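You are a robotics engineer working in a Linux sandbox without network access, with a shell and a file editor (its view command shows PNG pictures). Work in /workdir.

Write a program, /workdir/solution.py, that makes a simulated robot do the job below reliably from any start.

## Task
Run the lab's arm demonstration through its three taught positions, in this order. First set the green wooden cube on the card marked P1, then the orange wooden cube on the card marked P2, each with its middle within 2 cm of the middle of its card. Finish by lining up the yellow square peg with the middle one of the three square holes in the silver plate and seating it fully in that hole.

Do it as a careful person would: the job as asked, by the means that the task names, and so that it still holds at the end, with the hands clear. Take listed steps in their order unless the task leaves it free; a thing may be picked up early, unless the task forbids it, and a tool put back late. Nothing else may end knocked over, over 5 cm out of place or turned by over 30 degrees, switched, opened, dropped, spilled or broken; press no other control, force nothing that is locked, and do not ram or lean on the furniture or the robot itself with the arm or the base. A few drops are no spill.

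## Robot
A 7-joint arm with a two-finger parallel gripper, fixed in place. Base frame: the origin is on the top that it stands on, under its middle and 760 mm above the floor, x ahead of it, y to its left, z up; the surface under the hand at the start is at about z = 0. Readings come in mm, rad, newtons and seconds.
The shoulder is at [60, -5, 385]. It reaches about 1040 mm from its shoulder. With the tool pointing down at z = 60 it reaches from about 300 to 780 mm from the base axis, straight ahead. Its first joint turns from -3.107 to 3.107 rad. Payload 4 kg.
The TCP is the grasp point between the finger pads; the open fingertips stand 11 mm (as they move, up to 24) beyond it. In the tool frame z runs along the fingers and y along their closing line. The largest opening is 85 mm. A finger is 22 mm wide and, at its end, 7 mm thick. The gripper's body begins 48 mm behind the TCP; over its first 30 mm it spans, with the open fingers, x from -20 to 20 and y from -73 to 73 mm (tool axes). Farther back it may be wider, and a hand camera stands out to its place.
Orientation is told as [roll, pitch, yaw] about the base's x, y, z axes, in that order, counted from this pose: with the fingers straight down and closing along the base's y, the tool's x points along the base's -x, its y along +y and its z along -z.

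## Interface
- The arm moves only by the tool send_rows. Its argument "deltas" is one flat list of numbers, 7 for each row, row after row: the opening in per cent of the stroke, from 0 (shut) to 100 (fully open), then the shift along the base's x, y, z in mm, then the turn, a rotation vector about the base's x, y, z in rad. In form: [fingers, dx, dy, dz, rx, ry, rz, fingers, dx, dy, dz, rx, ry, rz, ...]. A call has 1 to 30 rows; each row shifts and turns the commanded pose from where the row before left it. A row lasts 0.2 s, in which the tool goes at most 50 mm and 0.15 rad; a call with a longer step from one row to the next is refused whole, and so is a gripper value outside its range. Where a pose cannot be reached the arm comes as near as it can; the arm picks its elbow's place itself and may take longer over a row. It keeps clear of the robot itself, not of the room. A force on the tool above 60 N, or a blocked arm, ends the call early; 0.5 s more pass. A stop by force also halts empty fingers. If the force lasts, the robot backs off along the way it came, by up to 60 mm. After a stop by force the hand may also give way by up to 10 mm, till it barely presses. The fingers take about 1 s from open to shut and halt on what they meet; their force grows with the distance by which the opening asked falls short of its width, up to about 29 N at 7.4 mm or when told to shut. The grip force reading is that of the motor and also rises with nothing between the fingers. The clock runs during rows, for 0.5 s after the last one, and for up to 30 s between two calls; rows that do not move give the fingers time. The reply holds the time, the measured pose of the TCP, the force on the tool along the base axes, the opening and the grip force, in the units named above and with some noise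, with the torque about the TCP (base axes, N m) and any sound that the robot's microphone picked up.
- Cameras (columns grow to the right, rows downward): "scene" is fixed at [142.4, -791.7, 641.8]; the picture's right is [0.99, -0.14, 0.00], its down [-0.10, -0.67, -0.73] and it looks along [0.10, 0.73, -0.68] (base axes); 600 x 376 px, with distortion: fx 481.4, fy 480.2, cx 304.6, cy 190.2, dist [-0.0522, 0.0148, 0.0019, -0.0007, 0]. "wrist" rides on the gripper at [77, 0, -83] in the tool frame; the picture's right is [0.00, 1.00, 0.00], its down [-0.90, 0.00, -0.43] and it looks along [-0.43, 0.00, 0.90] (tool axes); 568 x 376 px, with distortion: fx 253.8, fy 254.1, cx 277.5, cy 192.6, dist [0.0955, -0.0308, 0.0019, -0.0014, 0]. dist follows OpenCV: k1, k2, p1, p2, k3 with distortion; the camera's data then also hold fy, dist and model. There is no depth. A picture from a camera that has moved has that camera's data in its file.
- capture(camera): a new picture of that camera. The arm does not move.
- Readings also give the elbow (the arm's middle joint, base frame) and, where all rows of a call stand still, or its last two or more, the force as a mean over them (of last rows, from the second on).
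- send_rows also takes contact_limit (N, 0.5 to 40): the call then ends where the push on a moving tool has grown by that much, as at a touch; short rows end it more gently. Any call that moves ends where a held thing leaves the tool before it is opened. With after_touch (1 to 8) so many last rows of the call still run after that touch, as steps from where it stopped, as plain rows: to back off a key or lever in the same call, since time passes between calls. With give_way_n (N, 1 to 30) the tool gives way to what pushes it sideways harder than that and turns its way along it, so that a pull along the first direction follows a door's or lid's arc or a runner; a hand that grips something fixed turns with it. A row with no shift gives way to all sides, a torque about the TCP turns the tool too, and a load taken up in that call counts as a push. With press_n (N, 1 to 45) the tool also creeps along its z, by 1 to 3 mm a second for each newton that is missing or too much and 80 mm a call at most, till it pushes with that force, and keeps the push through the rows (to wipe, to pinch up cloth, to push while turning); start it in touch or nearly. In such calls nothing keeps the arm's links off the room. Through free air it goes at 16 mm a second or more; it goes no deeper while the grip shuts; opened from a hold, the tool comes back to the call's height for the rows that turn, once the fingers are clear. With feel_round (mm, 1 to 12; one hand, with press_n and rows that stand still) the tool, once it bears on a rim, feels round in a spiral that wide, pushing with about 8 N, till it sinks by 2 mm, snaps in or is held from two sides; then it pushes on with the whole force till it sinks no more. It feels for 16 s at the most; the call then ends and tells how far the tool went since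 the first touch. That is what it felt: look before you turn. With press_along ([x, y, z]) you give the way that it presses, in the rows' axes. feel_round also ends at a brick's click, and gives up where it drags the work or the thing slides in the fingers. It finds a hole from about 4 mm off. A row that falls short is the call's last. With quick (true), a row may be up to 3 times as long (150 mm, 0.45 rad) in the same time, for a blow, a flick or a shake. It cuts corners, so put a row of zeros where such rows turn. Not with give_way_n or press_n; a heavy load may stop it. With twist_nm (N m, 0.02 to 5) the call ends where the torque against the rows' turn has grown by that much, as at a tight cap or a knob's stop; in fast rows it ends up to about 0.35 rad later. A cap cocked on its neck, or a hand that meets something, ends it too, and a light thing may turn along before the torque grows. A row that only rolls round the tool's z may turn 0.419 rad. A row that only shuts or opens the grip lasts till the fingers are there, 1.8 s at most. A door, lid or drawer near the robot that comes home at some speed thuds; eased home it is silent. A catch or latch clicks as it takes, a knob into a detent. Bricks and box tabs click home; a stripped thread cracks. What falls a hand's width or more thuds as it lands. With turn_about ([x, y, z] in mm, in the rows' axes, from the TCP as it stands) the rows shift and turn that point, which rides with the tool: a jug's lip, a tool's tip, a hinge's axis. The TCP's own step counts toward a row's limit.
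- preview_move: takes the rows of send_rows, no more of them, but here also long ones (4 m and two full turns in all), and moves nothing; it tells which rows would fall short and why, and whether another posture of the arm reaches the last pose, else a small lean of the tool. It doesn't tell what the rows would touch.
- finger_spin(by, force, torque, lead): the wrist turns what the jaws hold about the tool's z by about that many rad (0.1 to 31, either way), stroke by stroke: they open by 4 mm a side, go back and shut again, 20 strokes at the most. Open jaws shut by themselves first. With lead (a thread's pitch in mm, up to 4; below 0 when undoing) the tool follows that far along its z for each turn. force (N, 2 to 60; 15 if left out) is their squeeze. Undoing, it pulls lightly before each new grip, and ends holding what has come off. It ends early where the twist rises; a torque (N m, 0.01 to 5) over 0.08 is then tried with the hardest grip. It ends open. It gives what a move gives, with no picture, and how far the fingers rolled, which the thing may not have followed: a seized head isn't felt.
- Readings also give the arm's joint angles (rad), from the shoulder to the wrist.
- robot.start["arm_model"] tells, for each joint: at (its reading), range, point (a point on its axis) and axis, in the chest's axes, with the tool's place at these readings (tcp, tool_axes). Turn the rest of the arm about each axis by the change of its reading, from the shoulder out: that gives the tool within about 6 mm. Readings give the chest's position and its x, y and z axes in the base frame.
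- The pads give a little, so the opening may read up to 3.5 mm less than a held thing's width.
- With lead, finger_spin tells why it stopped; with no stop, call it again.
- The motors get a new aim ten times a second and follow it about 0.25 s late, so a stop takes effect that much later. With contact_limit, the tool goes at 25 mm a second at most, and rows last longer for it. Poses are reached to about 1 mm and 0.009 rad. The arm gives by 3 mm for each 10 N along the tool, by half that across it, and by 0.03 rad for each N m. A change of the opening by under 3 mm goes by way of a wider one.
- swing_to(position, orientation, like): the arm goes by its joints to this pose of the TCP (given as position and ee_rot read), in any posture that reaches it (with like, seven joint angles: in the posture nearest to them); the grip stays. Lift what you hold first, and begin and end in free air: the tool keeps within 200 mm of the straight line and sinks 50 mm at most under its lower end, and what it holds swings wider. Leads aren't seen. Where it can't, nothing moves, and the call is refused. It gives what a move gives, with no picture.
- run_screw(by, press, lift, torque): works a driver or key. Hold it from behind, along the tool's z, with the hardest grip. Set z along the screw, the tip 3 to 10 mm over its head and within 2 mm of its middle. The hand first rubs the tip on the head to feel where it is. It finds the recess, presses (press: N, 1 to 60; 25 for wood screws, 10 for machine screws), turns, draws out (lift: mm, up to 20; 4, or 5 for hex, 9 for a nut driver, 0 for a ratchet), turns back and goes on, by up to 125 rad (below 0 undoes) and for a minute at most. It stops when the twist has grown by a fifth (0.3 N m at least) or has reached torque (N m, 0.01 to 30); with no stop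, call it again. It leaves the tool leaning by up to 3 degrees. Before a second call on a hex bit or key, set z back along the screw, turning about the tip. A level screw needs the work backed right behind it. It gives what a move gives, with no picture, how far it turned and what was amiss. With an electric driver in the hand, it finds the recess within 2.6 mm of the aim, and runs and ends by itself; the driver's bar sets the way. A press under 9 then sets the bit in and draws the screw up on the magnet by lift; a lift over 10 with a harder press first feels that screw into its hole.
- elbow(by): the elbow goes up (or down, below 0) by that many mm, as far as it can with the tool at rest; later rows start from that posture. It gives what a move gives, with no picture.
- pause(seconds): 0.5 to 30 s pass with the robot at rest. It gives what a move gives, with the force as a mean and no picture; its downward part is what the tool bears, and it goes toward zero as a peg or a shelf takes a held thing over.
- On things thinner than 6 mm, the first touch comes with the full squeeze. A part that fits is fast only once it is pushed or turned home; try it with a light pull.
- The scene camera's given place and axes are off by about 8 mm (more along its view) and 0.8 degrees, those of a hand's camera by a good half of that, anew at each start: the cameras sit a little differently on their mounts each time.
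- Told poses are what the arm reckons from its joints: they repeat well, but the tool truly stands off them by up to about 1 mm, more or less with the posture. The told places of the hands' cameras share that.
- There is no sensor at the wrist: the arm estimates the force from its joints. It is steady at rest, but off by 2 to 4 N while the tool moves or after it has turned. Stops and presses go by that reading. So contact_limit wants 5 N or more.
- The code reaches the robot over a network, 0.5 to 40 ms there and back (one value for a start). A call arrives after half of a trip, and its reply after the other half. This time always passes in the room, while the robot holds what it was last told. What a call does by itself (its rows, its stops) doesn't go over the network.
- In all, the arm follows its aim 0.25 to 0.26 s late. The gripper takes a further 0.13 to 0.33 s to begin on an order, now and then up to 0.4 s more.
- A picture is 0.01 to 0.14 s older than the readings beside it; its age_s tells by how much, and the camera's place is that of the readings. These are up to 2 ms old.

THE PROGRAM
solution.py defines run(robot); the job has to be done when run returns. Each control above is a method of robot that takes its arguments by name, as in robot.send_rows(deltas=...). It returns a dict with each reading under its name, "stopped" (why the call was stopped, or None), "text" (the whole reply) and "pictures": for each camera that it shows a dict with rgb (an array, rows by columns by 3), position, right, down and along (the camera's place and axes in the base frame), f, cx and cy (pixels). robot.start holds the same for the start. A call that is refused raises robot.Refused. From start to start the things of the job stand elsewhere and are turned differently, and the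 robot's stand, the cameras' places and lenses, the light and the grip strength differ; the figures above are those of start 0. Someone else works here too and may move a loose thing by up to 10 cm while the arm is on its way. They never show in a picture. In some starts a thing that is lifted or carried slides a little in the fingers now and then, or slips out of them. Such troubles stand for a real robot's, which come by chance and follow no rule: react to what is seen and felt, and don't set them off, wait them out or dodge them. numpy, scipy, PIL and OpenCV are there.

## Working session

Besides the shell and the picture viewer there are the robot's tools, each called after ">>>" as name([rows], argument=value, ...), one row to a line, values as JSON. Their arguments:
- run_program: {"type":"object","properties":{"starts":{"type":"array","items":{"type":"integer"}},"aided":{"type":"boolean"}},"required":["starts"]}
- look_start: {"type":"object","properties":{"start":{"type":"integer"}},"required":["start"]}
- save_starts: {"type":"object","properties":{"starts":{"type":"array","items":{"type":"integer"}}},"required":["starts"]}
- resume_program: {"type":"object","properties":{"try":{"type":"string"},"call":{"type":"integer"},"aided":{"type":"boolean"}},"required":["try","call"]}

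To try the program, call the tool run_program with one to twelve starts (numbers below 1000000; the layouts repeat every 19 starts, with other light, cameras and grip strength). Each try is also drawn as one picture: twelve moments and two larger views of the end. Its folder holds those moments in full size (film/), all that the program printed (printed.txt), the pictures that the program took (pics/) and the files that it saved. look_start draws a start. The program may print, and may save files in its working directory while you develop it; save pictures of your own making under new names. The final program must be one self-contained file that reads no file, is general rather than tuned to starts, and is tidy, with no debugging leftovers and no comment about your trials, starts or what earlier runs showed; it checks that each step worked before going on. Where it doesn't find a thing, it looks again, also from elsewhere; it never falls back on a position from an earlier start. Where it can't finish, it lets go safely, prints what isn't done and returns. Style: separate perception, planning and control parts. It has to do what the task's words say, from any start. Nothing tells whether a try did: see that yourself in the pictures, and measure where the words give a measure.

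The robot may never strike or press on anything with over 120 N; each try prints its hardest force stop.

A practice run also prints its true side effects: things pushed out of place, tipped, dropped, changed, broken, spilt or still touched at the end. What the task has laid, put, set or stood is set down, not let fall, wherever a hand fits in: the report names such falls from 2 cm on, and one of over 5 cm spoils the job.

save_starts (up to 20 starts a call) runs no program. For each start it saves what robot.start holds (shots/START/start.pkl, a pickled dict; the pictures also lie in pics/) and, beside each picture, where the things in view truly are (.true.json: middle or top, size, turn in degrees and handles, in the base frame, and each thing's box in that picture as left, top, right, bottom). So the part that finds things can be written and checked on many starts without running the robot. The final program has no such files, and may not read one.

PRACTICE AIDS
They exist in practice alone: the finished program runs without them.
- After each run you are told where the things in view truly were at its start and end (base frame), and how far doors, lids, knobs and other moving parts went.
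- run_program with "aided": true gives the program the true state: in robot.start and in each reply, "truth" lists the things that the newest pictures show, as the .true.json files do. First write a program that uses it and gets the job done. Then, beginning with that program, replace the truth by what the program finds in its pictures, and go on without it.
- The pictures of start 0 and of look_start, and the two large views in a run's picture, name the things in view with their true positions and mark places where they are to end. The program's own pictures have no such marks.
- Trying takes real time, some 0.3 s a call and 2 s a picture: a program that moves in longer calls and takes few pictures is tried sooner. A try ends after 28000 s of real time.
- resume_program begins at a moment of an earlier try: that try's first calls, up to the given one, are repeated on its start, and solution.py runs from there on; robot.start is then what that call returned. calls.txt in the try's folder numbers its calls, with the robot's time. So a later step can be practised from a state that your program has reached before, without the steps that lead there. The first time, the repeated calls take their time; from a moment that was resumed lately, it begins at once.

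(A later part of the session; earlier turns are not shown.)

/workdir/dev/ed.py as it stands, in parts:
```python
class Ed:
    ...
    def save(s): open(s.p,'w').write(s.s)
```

```bash
cd /workdir/runs; ls 020_start204/film | tr '\n' ' '; echo; python - <<'E'
import cv2,glob,numpy as np
t=[]
for d in sorted(glob.glob('020_start*')):
    im=cv2.imread(d+'/film.png'); a=im[400:600,960:1280].copy(); cv2.putText(a,d[-3:],(270,190),0,0.6,(0,0,255),2); t.append(a)
cv2.imwrite('/workdir/dev/ends.png',np.vstack([np.hstack(t[:4]),np.hstack(t[4:8]),np.hstack(t[8:]+[t[0]*0]*2)]))
E
head -3 020_start204/calls.txt; grep -c . 020_start204/calls.txt; grep -liE "leant|thud" 020_start*/calls.txt; ls 020_start204/pics/*wrist.png | xargs -n1 basename | tr '\n' ' '; echo; ls 020_start208/pics/*wrist.png | xargs -n1 basename | tr '\n' ' '
```

```text
00_0s.png 01_14s.png 02_30s.png 03_46s.png 04_64s.png 05_85s.png 06_95s.png 07_116s.png 08_129s.png 09_153s.png 10_170s.png 11_202s.png 
1 0.0 s capture
2 2.8 s preview_move
3 5.3 s send_rows
146
000_wrist.png 005_wrist.png 008_wrist.png 012_wrist.png 015_wrist.png 020_wrist.png 025_wrist.png 029_wrist.png 034_wrist.png 039_wrist.png 041_wrist.png 046_wrist.png 049_wrist.png 053_wrist.png 056_wrist.png 063_wrist.png 068_wrist.png 070_wrist.png 075_wrist.png 078_wrist.png 082_wrist.png 085_wrist.png 088_wrist.png 092_wrist.png 097_wrist.png 102_wrist.png 104_wrist.png 114_wrist.png 118_wrist.png 122_wrist.png 125_wrist.png 129_wrist.png 133_wrist.png 138_wrist.png 140_wrist.png 145_wrist.png 148_wrist.png 152_wrist.png 155_wrist.png 163_wrist.png 167_wrist.png 
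000_wrist.png 005_wrist.png 008_wrist.png 012_wrist.png 015_wrist.png 019_wrist.png 024_wrist.png 027_wrist.png 032_wrist.png 035_wrist.png 039_wrist.png 042_wrist.png 047_wrist.png 052_wrist.png 054_wrist.png 059_wrist.png 062_wrist.png 066_wrist.png 069_wrist.png 073_wrist.png 078_wrist.png 083_wrist.png 088_wrist.png 093_wrist.png 098_wrist.png 100_wrist.png 105_wrist.png 108_wrist.png 112_wrist.png 115_wrist.png 119_wrist.png 124_wrist.png 129_wrist.png 131_wrist.png 136_wrist.png 139_wrist.png 143_wrist.png 146_wrist.png 149_wrist.png 156_wrist.png 161_wrist.png 
```

View /workdir/dev/ends.png

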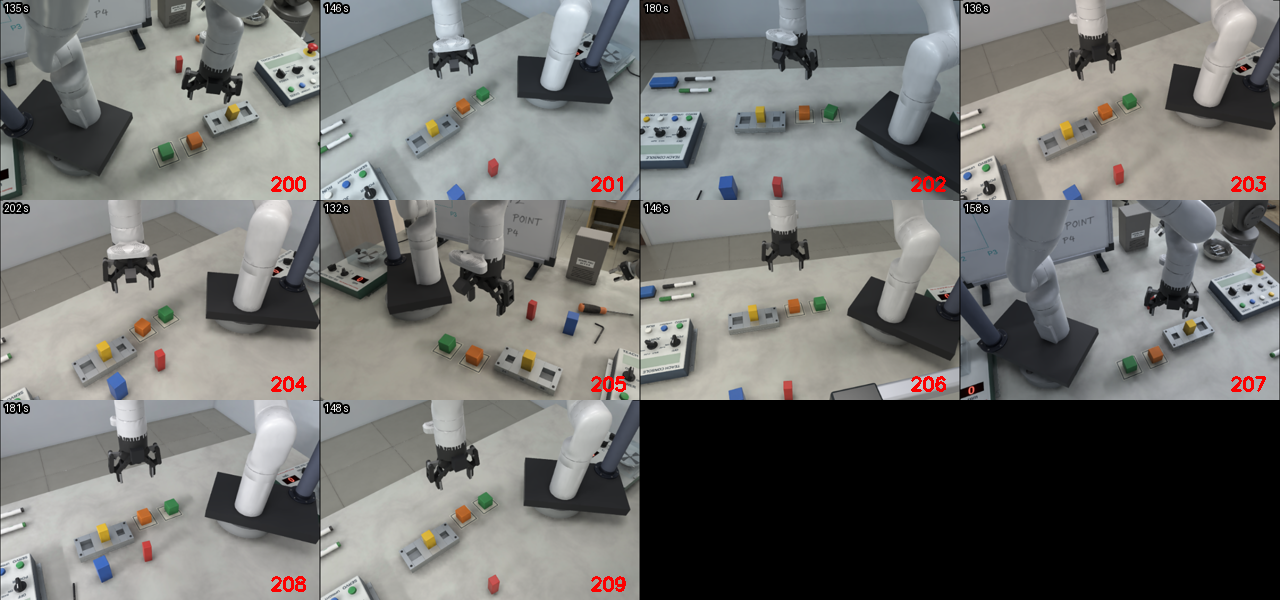

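View /workdir/runs/020_start204/film.png

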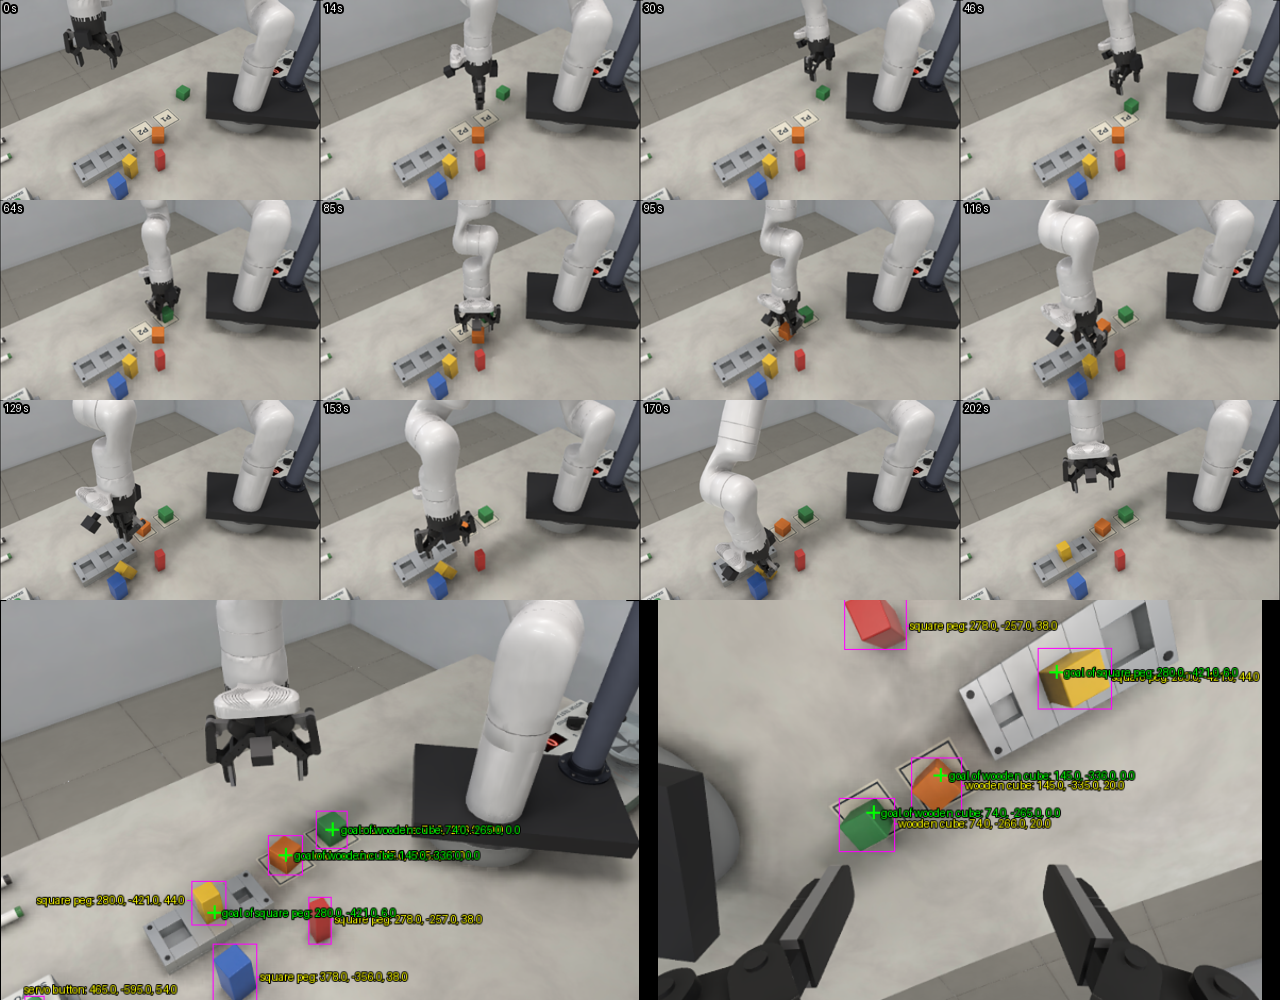

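```bash
cd /workdir/runs; python - <<'E'
import cv2,numpy as np
def row(d,ns):
    t=[]
    for n in ns:
        a=cv2.resize(cv2.imread(f'{d}/pics/{n:03d}_wrist.png'),(320,212),interpolation=cv2.INTER_AREA); cv2.putText(a,f'{d[-3:]}/{n}',(4,16),0,0.5,(0,0,255),1); t.append(a)
    return np.hstack(t)
cv2.imwrite('/workdir/dev/close.png',np.vstack([row('020_start204',(104,114,133,138)),row('020_start204',(140,145,148,152)),row('020_start208',(32,35,39,42))]))
E
```

```text
(no output)
```

View /workdir/dev/close.png

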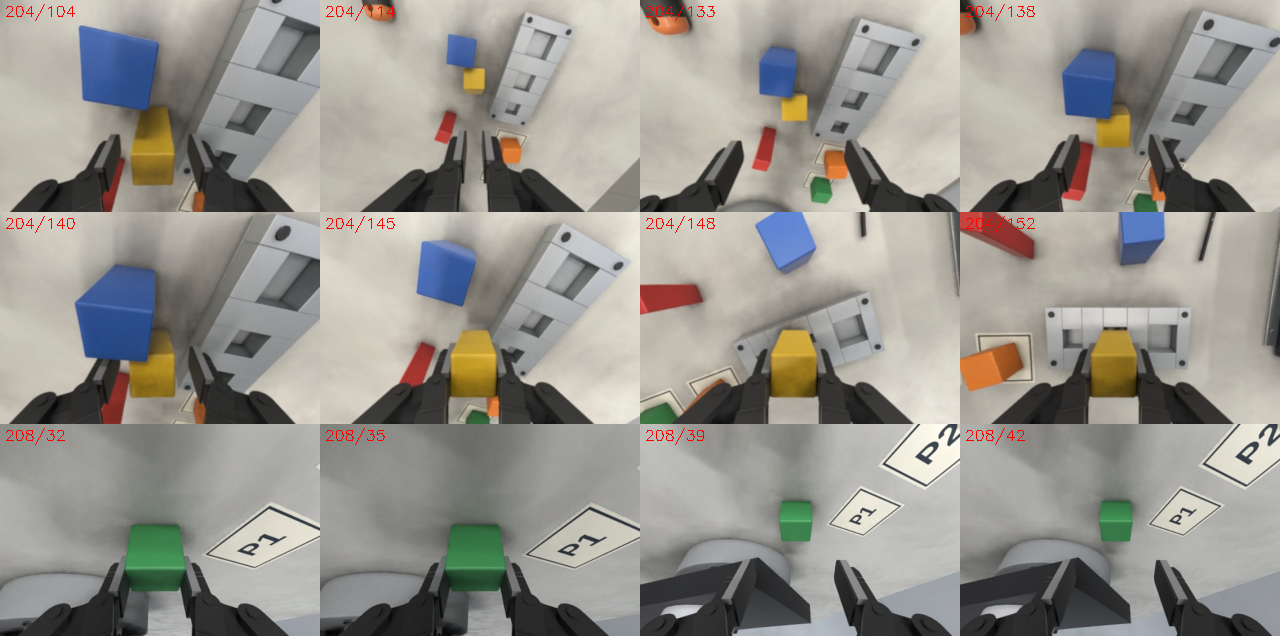

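>>> run_program(starts=[210,211,212,213,214,215,216,217,218])

```text
start 210: the program ran to its end; ended at 155 s after 104 calls; force stops 0; side effects: none; picture: runs/021_start210/film.png
truly, at the start (base frame, mm): wooden cube middle [161.0, -70.0, 20.0], turned -171.0 degrees; first taught point top [74.0, -265.0, 0.0], turned -45.0 degrees; wooden cube middle [349.0, -221.0, 20.0], turned 168.0 degrees; second taught point top [145.0, -336.0, 0.0], turned -45.0 degrees; square peg middle [236.0, -298.0, 38.0], turned -84.0 degrees; medium square hole top [280.0, -421.0, 6.0], turned -45.0 degrees; square peg middle [262.0, -241.0, 38.0], turned -54.0 degrees; square peg middle [361.0, -340.0, 38.0], turned -40.0 degrees
truly, at the end (base frame, mm): wooden cube middle [75.0, -266.0, 20.0], turned -165.0 degrees; first taught point top [74.0, -265.0, 0.0], turned -45.0 degrees; wooden cube middle [145.0, -336.0, 20.0], turned 165.0 degrees; second taught point top [145.0, -336.0, 0.0], turned -45.0 degrees; square peg middle [280.0, -421.0, 44.0], turned -135.0 degrees; medium square hole top [280.0, -421.0, 6.0], turned -45.0 degrees; square peg middle [262.0, -241.0, 38.0], turned -54.0 degrees; square peg middle [361.0, -340.0, 38.0], turned -40.0 degrees; hex key middle [446.0, -375.0, 3.0], turned 35.0 degrees; cross screwdriver middle [545.0, -297.0, 15.0], turned -25.0 degrees; console power switch middle [519.0, -548.0, 61.0], turned to 0.0 degrees (shut 0.0, open 90.0)
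truly, parts that move: servo button slides from 0 (shut) to 4 (open) mm: -0 at the start, -0 to -0 on the way, -0 at the end; console power switch turns from 0 (shut) to 90 (open) degrees: 0 at the start, 0 to 0 on the way, 0 at the end; upright button slides from 0 (shut) to 4 (open) mm: -0 at the start, -0 to -0 on the way, -0 at the end; joint selector turns from -68 (shut) to 68 (open) degrees: -67.5 at the start, -67.5 to -67.5 on the way, -67.5 at the end
Done: both cubes are on their cards and the peg is seated.

start 211: the program ran to its end; ended at 142 s after 97 calls; force stops 0; side effects: none; picture: runs/021_start211/film.png
truly, at the start (base frame, mm): wooden cube middle [168.0, -266.0, 20.0], turned -60.0 degrees; first taught point top [74.0, -265.0, 0.0], turned -45.0 degrees; wooden cube middle [297.0, -280.0, 20.0], turned 12.0 degrees; second taught point top [145.0, -336.0, 0.0], turned -45.0 degrees; square peg middle [392.0, -310.0, 38.0], turned -169.0 degrees; medium square hole top [280.0, -421.0, 6.0], turned -45.0 degrees; servo button middle [465.0, -595.0, 54.0], slid to -0.0 (shut 0.0, open 4.0); marker pen middle [297.0, -834.0, 9.0], turned -45.0 degrees
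truly, at the end (base frame, mm): wooden cube middle [81.0, -256.0, 20.0], turned -46.0 degrees; first taught point top [74.0, -265.0, 0.0], turned -45.0 degrees; wooden cube middle [145.0, -336.0, 20.0], turned -45.0 degrees; second taught point top [145.0, -336.0, 0.0], turned -45.0 degrees; square peg middle [280.0, -421.0, 44.0], turned 135.0 degrees; medium square hole top [280.0, -421.0, 6.0], turned -45.0 degrees; square peg middle [434.0, -167.0, 38.0], turned -54.0 degrees; square peg middle [533.0, -266.0, 38.0], turned -40.0 degrees
truly, parts that move: servo button slides from 0 (shut) to 4 (open) mm: -0 at the start, -0 to -0 on the way, -0 at the end; console power switch turns from 0 (shut) to 90 (open) degrees: 0 at the start, 0 to 0 on the way, 0 at the end; upright button slides from 0 (shut) to 4 (open) mm: -0 at the start, -0 to -0 on the way, -0 at the end; joint selector turns from -68 (shut) to 68 (open) degrees: -67.5 at the start, -67.5 to -67.5 on the way, -67.5 at the end; teaching arm upper jaw slides from 0 (shut) to 11 (open) mm: 0 at the start, 0 to 0 on the way, 0 at the end
Done: both cubes are on their cards and the peg is seated.

start 212: the program ran to its end; ended at 140 s after 98 calls; force stops 0; side effects: none; picture: runs/021_start212/film.png
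truly, at the start (base frame, mm): wooden cube middle [103.0, -153.0, 20.0], turned 95.0 degrees; first taught point top [110.0, -230.0, 0.0], turned -45.0 degrees; wooden cube middle [295.0, -216.0, 20.0], turned 12.0 degrees; second taught point top [180.0, -301.0, 0.0], turned -45.0 degrees; square peg middle [446.0, -295.0, 38.0], turned -172.0 degrees; medium square hole top [315.0, -386.0, 6.0], turned -45.0 degrees; square peg middle [433.0, -168.0, 38.0], turned -54.0 degrees; power supply case middle [761.0, 3.0, 105.0], turned -45.0 degrees; square peg middle [532.0, -267.0, 38.0], turned -40.0 degrees; teaching arm upper jaw middle [817.0, -110.0, 101.0], slid to 0.0 (shut 0.0, open 11.0); cross screwdriver middle [716.0, -224.0, 15.0], turned -25.0 degrees; teaching arm wrist middle [878.0, -170.0, 149.0], turned to -0.0 degrees (shut -5.0, open 80.0); teaching arm lower jaw middle [838.0, -131.0, 69.0], slid to -0.0 (shut 0.0, open 11.0); hex key middle [617.0, -302.0, 3.0], turned 35.0 degrees; whiteboard middle [421.0, 336.0, 249.0], turned -45.0 degrees
truly, at the end (base frame, mm): wooden cube middle [111.0, -231.0, 20.0], turned 135.0 degrees; first taught point top [110.0, -230.0, 0.0], turned -45.0 degrees; wooden cube middle [180.0, -303.0, 20.0], turned 45.0 degrees; second taught point top [180.0, -301.0, 0.0], turned -45.0 degrees; square peg middle [316.0, -386.0, 44.0], turned -135.0 degrees; medium square hole top [315.0, -386.0, 6.0], turned -45.0 degrees; square peg middle [433.0, -168.0, 38.0], turned -54.0 degrees; square peg middle [532.0, -267.0, 38.0], turned -40.0 degrees; servo button middle [500.0, -560.0, 54.0], slid to -0.0 (shut 0.0, open 4.0); console power switch middle [555.0, -513.0, 61.0], turned to 0.0 degrees (shut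 0.0, open 90.0)
truly, parts that move: teaching arm upper jaw slides from 0 (shut) to 11 (open) mm: 0 at the start, 0 to 0 on the way, 0 at the end; teaching arm wrist turns from -5 (shut) to 80 (open) degrees: -0 at the start, -0 to -0 on the way, -0 at the end; teaching arm lower jaw slides from 0 (shut) to 11 (open) mm: -0 at the start, -0 to -0 on the way, -0 at the end; servo button slides from 0 (shut) to 4 (open) mm: -0 at the start, -0 to -0 on the way, -0 at the end; console power switch turns from 0 (shut) to 90 (open) degrees: 0 at the start, 0 to 0 on the way, 0 at the end; upright button slides from 0 (shut) to 4 (open) mm: -0 at the start, -0 to -0 on the way, -0 at the end; joint selector turns from -68 (shut) to 68 (open) degrees: -67.5 at the start, -67.5 to -67.5 on the way, -67.5 at the end
Done: both cubes are on their cards and the peg is seated.

start 213: the program ran to its end; ended at 150 s after 101 calls; force stops 0; side effects: none; picture: runs/021_start213/film.png
truly, at the start (base frame, mm): wooden cube middle [241.0, -74.0, 20.0], turned -5.0 degrees; first taught point top [74.0, -265.0, 0.0], turned -45.0 degrees; wooden cube middle [292.0, -189.0, 20.0], turned -129.0 degrees; second taught point top [145.0, -336.0, 0.0], turned -45.0 degrees; square peg middle [233.0, -315.0, 38.0], turned -127.0 degrees; medium square hole top [280.0, -421.0, 6.0], turned -45.0 degrees
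truly, at the end (base frame, mm): wooden cube middle [74.0, -266.0, 20.0], turned -45.0 degrees; first taught point top [74.0, -265.0, 0.0], turned -45.0 degrees; wooden cube middle [146.0, -336.0, 20.0], turned -135.0 degrees; second taught point top [145.0, -336.0, 0.0], turned -45.0 degrees; square peg middle [280.0, -421.0, 44.0], turned -135.0 degrees; medium square hole top [280.0, -421.0, 6.0], turned -45.0 degrees; square peg middle [265.0, -243.0, 38.0], turned -54.0 degrees; square peg middle [364.0, -342.0, 38.0], turned -40.0 degrees; hex key middle [448.0, -377.0, 3.0], turned 35.0 degrees; cross screwdriver middle [547.0, -300.0, 15.0], turned -25.0 degrees; console power switch middle [519.0, -548.0, 61.0], turned to 0.0 degrees (shut 0.0, open 90.0)
truly, parts that move: servo button slides from 0 (shut) to 4 (open) mm: -0 at the start, -0 to -0 on the way, -0 at the end; console power switch turns from 0 (shut) to 90 (open) degrees: 0 at the start, 0 to 0 on the way, 0 at the end; joint selector turns from -68 (shut) to 68 (open) degrees: -67.5 at the start, -67.5 to -67.5 on the way, -67.5 at the end
Done: both cubes are on their cards and the peg is seated.

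start 214: the program ran to its end; ended at 154 s after 112 calls; force stops 0; side effects: none; picture: runs/021_start214/film.png
truly, at the start (base frame, mm): wooden cube middle [146.0, -230.0, 20.0], turned 45.0 degrees; first taught point top [74.0, -265.0, 0.0], turned -45.0 degrees; wooden cube middle [329.0, -194.0, 20.0], turned 42.0 degrees; second taught point top [145.0, -336.0, 0.0], turned -45.0 degrees; square peg middle [351.0, -319.0, 38.0], turned -59.0 degrees; medium square hole top [280.0, -421.0, 6.0], turned -45.0 degrees; square peg middle [429.0, -172.0, 38.0], turned -54.0 degrees; square peg middle [528.0, -271.0, 38.0], turned -40.0 degrees; console power switch middle [519.0, -548.0, 61.0], turned to 0.0 degrees (shut 0.0, open 90.0); servo button middle [465.0, -595.0, 54.0], slid to -0.0 (shut 0.0, open 4.0); hex key middle [612.0, -307.0, 3.0], turned 35.0 degrees; upright button middle [501.0, -631.0, 54.0], slid to -0.0 (shut 0.0, open 4.0); joint selector middle [568.0, -603.0, 61.0], turned to -67.5 degrees (shut -68.0, open 68.0); run button middle [538.0, -668.0, 54.0], slid to -0.0 (shut 0.0, open 4.0)
truly, at the end (base frame, mm): wooden cube middle [75.0, -266.0, 20.0], turned 45.0 degrees; first taught point top [74.0, -265.0, 0.0], turned -45.0 degrees; wooden cube middle [145.0, -337.0, 20.0], turned 45.0 degrees; second taught point top [145.0, -336.0, 0.0], turned -45.0 degrees; square peg middle [280.0, -421.0, 44.0], turned -135.0 degrees; medium square hole top [280.0, -421.0, 6.0], turned -45.0 degrees; square peg middle [429.0, -172.0, 38.0], turned -54.0 degrees; square peg middle [528.0, -271.0, 38.0], turned -40.0 degrees; servo button middle [465.0, -595.0, 54.0], slid to -0.0 (shut 0.0, open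 4.0); console power switch middle [519.0, -548.0, 61.0], turned to 0.0 degrees (shut 0.0, open 90.0)
truly, parts that move: console power switch turns from 0 (shut) to 90 (open) degrees: 0 at the start, 0 to 0 on the way, 0 at the end; servo button slides from 0 (shut) to 4 (open) mm: -0 at the start, -0 to -0 on the way, -0 at the end; upright button slides from 0 (shut) to 4 (open) mm: -0 at the start, -0 to -0 on the way, -0 at the end; joint selector turns from -68 (shut) to 68 (open) degrees: -67.5 at the start, -67.5 to -67.5 on the way, -67.5 at the end; run button slides from 0 (shut) to 4 (open) mm: -0 at the start, -0 to -0 on the way, -0 at the end
Trouble: the green cube is no longer where it was
Done: both cubes are on their cards and the peg is seated.

start 215: the program ran to its end; ended at 183 s after 133 calls; force stops 0; side effects: none; picture: runs/021_start215/film.png
truly, at the start (base frame, mm): wooden cube middle [213.0, -84.0, 20.0], turned 4.0 degrees; first taught point top [74.0, -265.0, 0.0], turned -45.0 degrees; wooden cube middle [422.0, -274.0, 20.0], turned 63.0 degrees; second taught point top [145.0, -336.0, 0.0], turned -45.0 degrees; square peg middle [383.0, -363.0, 38.0], turned 15.0 degrees; medium square hole top [280.0, -421.0, 6.0], turned -45.0 degrees; power supply case middle [726.0, -33.0, 105.0], turned -45.0 degrees; teaching arm upper jaw middle [782.0, -146.0, 101.0], slid to 0.0 (shut 0.0, open 11.0); teaching arm wrist middle [842.0, -206.0, 149.0], turned to -0.0 degrees (shut -5.0, open 80.0); teaching arm lower jaw middle [803.0, -166.0, 69.0], slid to -0.0 (shut 0.0, open 11.0); square peg middle [332.0, -311.0, 38.0], turned -54.0 degrees; cross screwdriver middle [615.0, -368.0, 15.0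], turned -25.0 degrees; square peg middle [431.0, -410.0, 38.0], turned -40.0 degrees
truly, at the end (base frame, mm): wooden cube middle [76.0, -265.0, 20.0], turned 45.0 degrees; first taught point top [74.0, -265.0, 0.0], turned -45.0 degrees; wooden cube middle [146.0, -337.0, 20.0], turned 135.0 degrees; second taught point top [145.0, -336.0, 0.0], turned -45.0 degrees; square peg middle [280.0, -422.0, 44.0], turned -45.0 degrees; medium square hole top [280.0, -421.0, 6.0], turned -45.0 degrees; square peg middle [332.0, -311.0, 38.0], turned -54.0 degrees; square peg middle [431.0, -410.0, 38.0], turned -40.0 degrees; hex key middle [516.0, -445.0, 3.0], turned 35.0 degrees; console power switch middle [519.0, -549.0, 61.0], turned to 0.0 degrees (shut 0.0, open 90.0)
truly, parts that move: teaching arm upper jaw slides from 0 (shut) to 11 (open) mm: 0 at the start, 0 to 0 on the way, 0 at the end; teaching arm wrist turns from -5 (shut) to 80 (open) degrees: -0 at the start, -0 to -0 on the way, -0 at the end; teaching arm lower jaw slides from 0 (shut) to 11 (open) mm: -0 at the start, -0 to -0 on the way, -0 at the end; console power switch turns from 0 (shut) to 90 (open) degrees: 0 at the start, 0 to 0 on the way, 0 at the end; servo button slides from 0 (shut) to 4 (open) mm: -0 at the start, -0 to -0 on the way, -0 at the end; upright button slides from 0 (shut) to 4 (open) mm: -0 at the start, -0 to -0 on the way, -0 at the end; joint selector turns from -68 (shut) to 68 (open) degrees: -67.5 at the start, -67.5 to -67.5 on the way, -67.5 at the end
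Trouble: the green cube is not yet in its place
Done: both cubes are on their cards and the peg is seated.

start 216: the program ran to its end; ended at 162 s after 107 calls; force stops 0; side effects: none; picture: runs/021_start216/film.png
truly, at the start (base frame, mm): wooden cube middle [169.0, 71.0, 20.0], turned -42.0 degrees; first taught point top [145.0, -194.0, 0.0], turned -45.0 degrees; wooden cube middle [390.0, -131.0, 20.0], turned -62.0 degrees; second taught point top [216.0, -265.0, 0.0], turned -45.0 degrees; square peg middle [279.0, -256.0, 38.0], turned -46.0 degrees; medium square hole top [351.0, -351.0, 6.0], turned -45.0 degrees; square peg middle [410.0, -247.0, 38.0], turned -40.0 degrees; servo button middle [536.0, -524.0, 54.0], slid to -0.0 (shut 0.0, open 4.0); square peg middle [311.0, -148.0, 38.0], turned -54.0 degrees; marker pen middle [425.0, -707.0, 9.0], turned -45.0 degrees; marker pen middle [368.0, -764.0, 9.0], turned -45.0 degrees; upright button middle [572.0, -561.0, 54.0], slid to -0.0 (shut 0.0, open 4.0); console power switch middle [590.0, -478.0, 61.0], turned to 0.0 degrees (shut 0.0, open 90.0); hex key middle [495.0, -283.0, 3.0], turned 35.0 degrees
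truly, at the end (base frame, mm): wooden cube middle [146.0, -196.0, 20.0], turned -135.0 degrees; first taught point top [145.0, -194.0, 0.0], turned -45.0 degrees; wooden cube middle [216.0, -265.0, 20.0], turned -90.0 degrees; second taught point top [216.0, -265.0, 0.0], turned -45.0 degrees; square peg middle [351.0, -350.0, 44.0], turned -45.0 degrees; medium square hole top [351.0, -351.0, 6.0], turned -45.0 degrees; square peg middle [311.0, -148.0, 38.0], turned -54.0 degrees; square peg middle [410.0, -247.0, 38.0], turned -40.0 degrees; hex key middle [495.0, -283.0, 3.0], turned 35.0 degrees; cross screwdriver middle [594.0, -205.0, 15.0], turned -25.0 degrees
truly, parts that move: servo button slides from 0 (shut) to 4 (open) mm: -0 at the start, -0 to -0 on the way, -0 at the end; upright button slides from 0 (shut) to 4 (open) mm: -0 at the start, -0 to -0 on the way, -0 at the end; console power switch turns from 0 (shut) to 90 (open) degrees: 0 at the start, 0 to 0 on the way, 0 at the end; flywheel guard turns from 0 (shut) to 92 (open) degrees: -0 at the start, -0 to -0 on the way, -0 at the end; flywheel turns from 0 (shut) to 360 (open) degrees: 0 at the start, 0 to 0 on the way, 0 at the end
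Done: both cubes are on their cards and the peg is seated.

start 217: the program ran to its end; ended at 167 s after 108 calls; force stops 0; side effects: none; picture: runs/021_start217/film.png
truly, at the start (base frame, mm): wooden cube middle [-150.0, 86.0, 20.0], turned 78.0 degrees; first taught point top [4.0, -194.0, 0.0], turned -45.0 degrees; wooden cube middle [114.0, -200.0, 20.0], turned 85.0 degrees; second taught point top [74.0, -265.0, 0.0], turned -45.0 degrees; square peg middle [274.0, -108.0, 38.0], turned -174.0 degrees; medium square hole top [209.0, -351.0, 6.0], turned -45.0 degrees; teaching arm wrist middle [772.0, -135.0, 149.0], turned to -0.0 degrees (shut -5.0, open 80.0); teaching arm upper jaw middle [711.0, -75.0, 101.0], slid to 0.0 (shut 0.0, open 11.0); power supply case middle [655.0, 38.0, 105.0], turned -45.0 degrees; cross screwdriver middle [461.0, -214.0, 15.0], turned -25.0 degrees; teaching arm lower jaw middle [732.0, -95.0, 69.0], slid to -0.0 (shut 0.0, open 11.0); hex key middle [362.0, -291.0, 3.0], turned 35.0 degrees; bolt middle [668.0, -348.0, 23.0], turned -37.0 degrees; bolt middle [646.0, -365.0, 23.0], turned -41.0 degrees; square peg middle [277.0, -256.0, 38.0], turned -40.0 degrees; bolt middle [625.0, -382.0, 23.0], turned -45.0 degrees
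truly, at the end (base frame, mm): wooden cube middle [3.0, -195.0, 20.0], turned 150.0 degrees; first taught point top [4.0, -194.0, 0.0], turned -45.0 degrees; wooden cube middle [75.0, -266.0, 20.0], turned 135.0 degrees; second taught point top [74.0, -265.0, 0.0], turned -45.0 degrees; square peg middle [209.0, -351.0, 44.0], turned 135.0 degrees; medium square hole top [209.0, -351.0, 6.0], turned -45.0 degrees; square peg middle [178.0, -157.0, 38.0], turned -54.0 degrees; square peg middle [277.0, -256.0, 38.0], turned -40.0 degrees; hex key middle [362.0, -291.0, 3.0], turned 35.0 degrees; cross screwdriver middle [461.0, -214.0, 15.0], turned -25.0 degrees; servo button middle [394.0, -525.0, 54.0], slid to -0.0 (shut 0.0, open 4.0); console power switch middle [449.0, -478.0, 61.0], turned to 0.0 degrees (shut 0.0, open 90.0)
truly, parts that move: teaching arm wrist turns from -5 (shut) to 80 (open) degrees: -0 at the start, -0 to -0 on the way, -0 at the end; teaching arm upper jaw slides from 0 (shut) to 11 (open) mm: 0 at the start, 0 to 0 on the way, 0 at the end; teaching arm lower jaw slides from 0 (shut) to 11 (open) mm: -0 at the start, -0 to -0 on the way, -0 at the end; servo button slides from 0 (shut) to 4 (open) mm: -0 at the start, -0 to -0 on the way, -0 at the end; console power switch turns from 0 (shut) to 90 (open) degrees: 0 at the start, 0 to 0 on the way, 0 at the end; upright button slides from 0 (shut) to 4 (open) mm: -0 at the start, -0 to -0 on the way, -0 at the end; joint selector turns from -68 (shut) to 68 (open) degrees: -67.5 at the start, -67.5 to -67.5 on the way, -67.5 at the end; run button slides from 0 (shut) to 4 (open) mm: -0 at the start, -0 to -0 on the way, -0 at the end
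Done: both cubes are on their cards and the peg is seated.

start 218: the program ran to its end; ended at 151 s after 115 calls; force stops 0; side effects: none; picture: runs/021_start218/film.png
truly, at the start (base frame, mm): wooden cube middle [296.0, -284.0, 20.0], turned -127.0 degrees; first taught point top [74.0, -265.0, 0.0], turned -45.0 degrees; wooden cube middle [404.0, -336.0, 20.0], turned 125.0 degrees; second taught point top [145.0, -336.0, 0.0], turned -45.0 degrees; square peg middle [317.0, -336.0, 38.0], turned -54.0 degrees; medium square hole top [280.0, -421.0, 6.0], turned -45.0 degrees; square peg middle [389.0, -212.0, 38.0], turned -54.0 degrees; square peg middle [488.0, -311.0, 38.0], turned -40.0 degrees; servo button middle [465.0, -595.0, 54.0], slid to -0.0 (shut 0.0, open 4.0); console power switch middle [519.0, -548.0, 61.0], turned to 0.0 degrees (shut 0.0, open 90.0)
truly, at the end (base frame, mm): wooden cube middle [74.0, -265.0, 20.0], turned -45.0 degrees; first taught point top [74.0, -265.0, 0.0], turned -45.0 degrees; wooden cube middle [145.0, -336.0, 20.0], turned 45.0 degrees; second taught point top [145.0, -336.0, 0.0], turned -45.0 degrees; square peg middle [280.0, -421.0, 44.0], turned -45.0 degrees; medium square hole top [280.0, -421.0, 6.0], turned -45.0 degrees; square peg middle [389.0, -212.0, 38.0], turned -54.0 degrees; square peg middle [488.0, -311.0, 38.0], turned -40.0 degrees; servo button middle [465.0, -595.0, 54.0], slid to -0.0 (shut 0.0, open 4.0); console power switch middle [519.0, -548.0, 61.0], turned to 0.0 degrees (shut 0.0, open 90.0)
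truly, parts that move: servo button slides from 0 (shut) to 4 (open) mm: -0 at the start, -0 to -0 on the way, -0 at the end; console power switch turns from 0 (shut) to 90 (open) degrees: 0 at the start, 0 to 0 on the way, 0 at the end; upright button slides from 0 (shut) to 4 (open) mm: -0 at the start, -0 to -0 on the way, -0 at the end; joint selector turns from -68 (shut) to 68 (open) degrees: -67.5 at the start, -67.5 to -67.5 on the way, -67.5 at the end
Done: both cubes are on their cards and the peg is seated.
```

```bash
cd /workdir && cmp solution.py dev/final_a.py && echo same && ls -d runs/021_* && ls runs/021_start215 runs/021_start215/pics && cat runs/021_start215/printed.txt && python3 -c "
from PIL import Image, ImageDraw
import glob
fs=sorted(glob.glob('runs/021_start*/film.png'))
print([Image.open(f).size for f in fs])
"
```

```text
same
runs/021_start210
runs/021_start211
runs/021_start212
runs/021_start213
runs/021_start214
runs/021_start215
runs/021_start216
runs/021_start217
runs/021_start218
runs/021_start215:
calls.txt
film
film.png
pics
printed.txt
solution.py

runs/021_start215/pics:
000_scene.json
000_scene.png
000_wrist.json
000_wrist.png
001_scene.json
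001_scene.png
005_wrist.json
005_wrist.png
008_wrist.json
008_wrist.png
012_wrist.json
012_wrist.png
015_wrist.json
015_wrist.png
020_wrist.json
020_wrist.png
025_wrist.json
025_wrist.png
028_wrist.json
028_wrist.png
030_scene.json
030_scene.png
033_wrist.json
033_wrist.png
036_wrist.json
036_wrist.png
040_wrist.json
040_wrist.png
044_wrist.json
044_wrist.png
046_scene.json
046_scene.png
047_wrist.json
047_wrist.png
052_wrist.json
052_wrist.png
057_wrist.json
057_wrist.png
060_wrist.json
060_wrist.png
062_scene.json
062_scene.png
065_wrist.json
065_wrist.png
068_wrist.json
068_wrist.png
072_wrist.json
072_wrist.png
075_wrist.json
075_wrist.png
079_wrist.json
079_wrist.png
085_wrist.json
085_wrist.png
090_wrist.json
090_wrist.png
092_wrist.json
092_wrist.png
094_scene.json
094_scene.png
097_wrist.json
097_wrist.png
100_wrist.json
100_wrist.png
104_wrist.json
104_wrist.png
107_wrist.json
107_wrist.png
111_wrist.json
111_wrist.png
114_wrist.json
114_wrist.png
118_wrist.json
118_wrist.png
123_wrist.json
123_wrist.png
127_wrist.json
127_wrist.png
130_wrist.json
130_wrist.png
132_scene.json
132_scene.png
135_wrist.json
135_wrist.png
138_wrist.json
138_wrist.png
142_wrist.json
142_wrist.png
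145_wrist.json
145_wrist.png
152_wrist.json
152_wrist.png
157_wrist.json
157_wrist.png
Trouble: the green cube is not yet in its place
Done: both cubes are on their cards and the peg is seated.
[(1280, 1000), (1280, 1000), (1280, 1000), (1280, 1000), (1280, 1000), (1280, 1000), (1280, 1000), (1280, 1000), (1280, 1000)]
```

```bash
cd /workdir && for d in runs/020_start* runs/021_start*; do echo "== $d"; cat $d/printed.txt; done; ls runs/021_start210/film
```

```text
== runs/020_start200
Done: both cubes are on their cards and the peg is seated.
== runs/020_start201
Done: both cubes are on their cards and the peg is seated.
== runs/020_start202
Trouble: the green cube is no longer where it was
Done: both cubes are on their cards and the peg is seated.
== runs/020_start203
Done: both cubes are on their cards and the peg is seated.
== runs/020_start204
Trouble: the green cube is no longer where it was
Trouble: the block has left the fingers
Done: both cubes are on their cards and the peg is seated.
== runs/020_start205
Done: both cubes are on their cards and the peg is seated.
== runs/020_start206
Done: both cubes are on their cards and the peg is seated.
== runs/020_start207
Done: both cubes are on their cards and the peg is seated.
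== runs/020_start208
Trouble: the green cube is not yet in its place
Trouble: the orange cube is no longer where it was
Done: both cubes are on their cards and the peg is seated.
== runs/020_start209
Done: both cubes are on their cards and the peg is seated.
== runs/021_start210
Done: both cubes are on their cards and the peg is seated.
== runs/021_start211
Done: both cubes are on their cards and the peg is seated.
== runs/021_start212
Done: both cubes are on their cards and the peg is seated.
== runs/021_start213
Done: both cubes are on their cards and the peg is seated.
== runs/021_start214
Trouble: the green cube is no longer where it was
Done: both cubes are on their cards and the peg is seated.
== runs/021_start215
Trouble: the green cube is not yet in its place
Done: both cubes are on their cards and the peg is seated.
== runs/021_start216
Done: both cubes are on their cards and the peg is seated.
== runs/021_start217
Done: both cubes are on their cards and the peg is seated.
== runs/021_start218
Done: both cubes are on their cards and the peg is seated.
00_0s.png
01_5s.png
02_33s.png
03_43s.png
04_53s.png
05_73s.png
06_85s.png
07_100s.png
08_112s.png
09_123s.png
10_146s.png
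11_155s.png
```

```bash
cd /workdir && python3 -c "
from PIL import Image, ImageDraw
import glob
ds=sorted(glob.glob('runs/021_start*'))
out=Image.new('RGB',(1800,1128))
for i,d in enumerate(ds):
    f=sorted(glob.glob(d+'/film/11_*'))[0]
    im=Image.open(f).convert('RGB'); print(f,im.size)
    im=im.resize((600,376)); ImageDraw.Draw(im).text((5,5),d[-3:],fill=(255,0,0))
    out.paste(im,((i%3)*600,(i//3)*376))
out.save('dev/ends_021.png')
names=['012_wrist','015_wrist','020_wrist','025_wrist','028_wrist','030_scene','033_wrist','040_wrist','044_wrist']
out=Image.new('RGB',(1800,1128))
for i,n in enumerate(names):
    im=Image.open('runs/021_start215/pics/%s.png'%n).convert('RGB'); ImageDraw.Draw(im).text((5,5),n,fill=(255,0,0))
    out.paste(im,((i%3)*600,(i//3)*376))
out.save('dev/retry_215.png')
"; cut -c1-260 runs/021_start215/calls.txt | sed -n 1,64p
```

```text
runs/021_start210/film/11_155s.png (640, 400)
runs/021_start211/film/11_142s.png (640, 400)
runs/021_start212/film/11_140s.png (640, 400)
runs/021_start213/film/11_150s.png (640, 400)
runs/021_start214/film/11_154s.png (640, 400)
runs/021_start215/film/11_183s.png (640, 400)
runs/021_start216/film/11_162s.png (640, 400)
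runs/021_start217/film/11_167s.png (640, 400)
runs/021_start218/film/11_151s.png (640, 400)
1 0.0 s capture
2 2.5 s preview_move
3 6.7 s send_rows
4 6.7 s capture
5 7.6 s preview_move
6 10.3 s send_rows
7 10.3 s capture
8 10.8 s preview_move
9 15.2 s send_rows
10 15.2 s capture
11 15.9 s preview_move
12 20.0 s send_rows
13 20.0 s capture
14 28.2 s preview_move
15 33.5 s send_rows
16 33.5 s capture
17 37.3 s preview_move
18 38.8 s send_rows
19 41.7 s send_rows
20 41.7 s capture
21 44.1 s send_rows
22 44.1 s capture
23 46.0 s send_rows
24 46.1 s capture
25 46.7 s preview_move
26 48.0 s send_rows
27 48.0 s capture
28 48.5 s preview_move
29 51.1 s send_rows
30 51.1 s capture
31 51.5 s preview_move
32 52.7 s send_rows
33 52.7 s capture
34 54.7 s send_rows
35 57.0 s send_rows
36 57.0 s capture
37 58.2 s send_rows
38 58.3 s capture
39 58.7 s capture
40 62.3 s preview_move
41 64.0 s send_rows
42 65.5 s send_rows
43 65.5 s capture
44 68.1 s preview_move
45 69.8 s send_rows
46 72.7 s send_rows
47 72.8 s capture
48 75.1 s send_rows
49 75.1 s capture
50 77.0 s send_rows
51 77.1 s capture
52 77.6 s preview_move
53 78.9 s send_rows
54 79.0 s capture
55 79.5 s preview_move
56 81.6 s send_rows
57 81.6 s capture
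58 82.1 s preview_move
59 83.8 s send_rows
60 83.8 s capture
61 84.2 s preview_move
62 87.0 s send_rows
63 87.0 s capture
64 88.9 s send_rows
```

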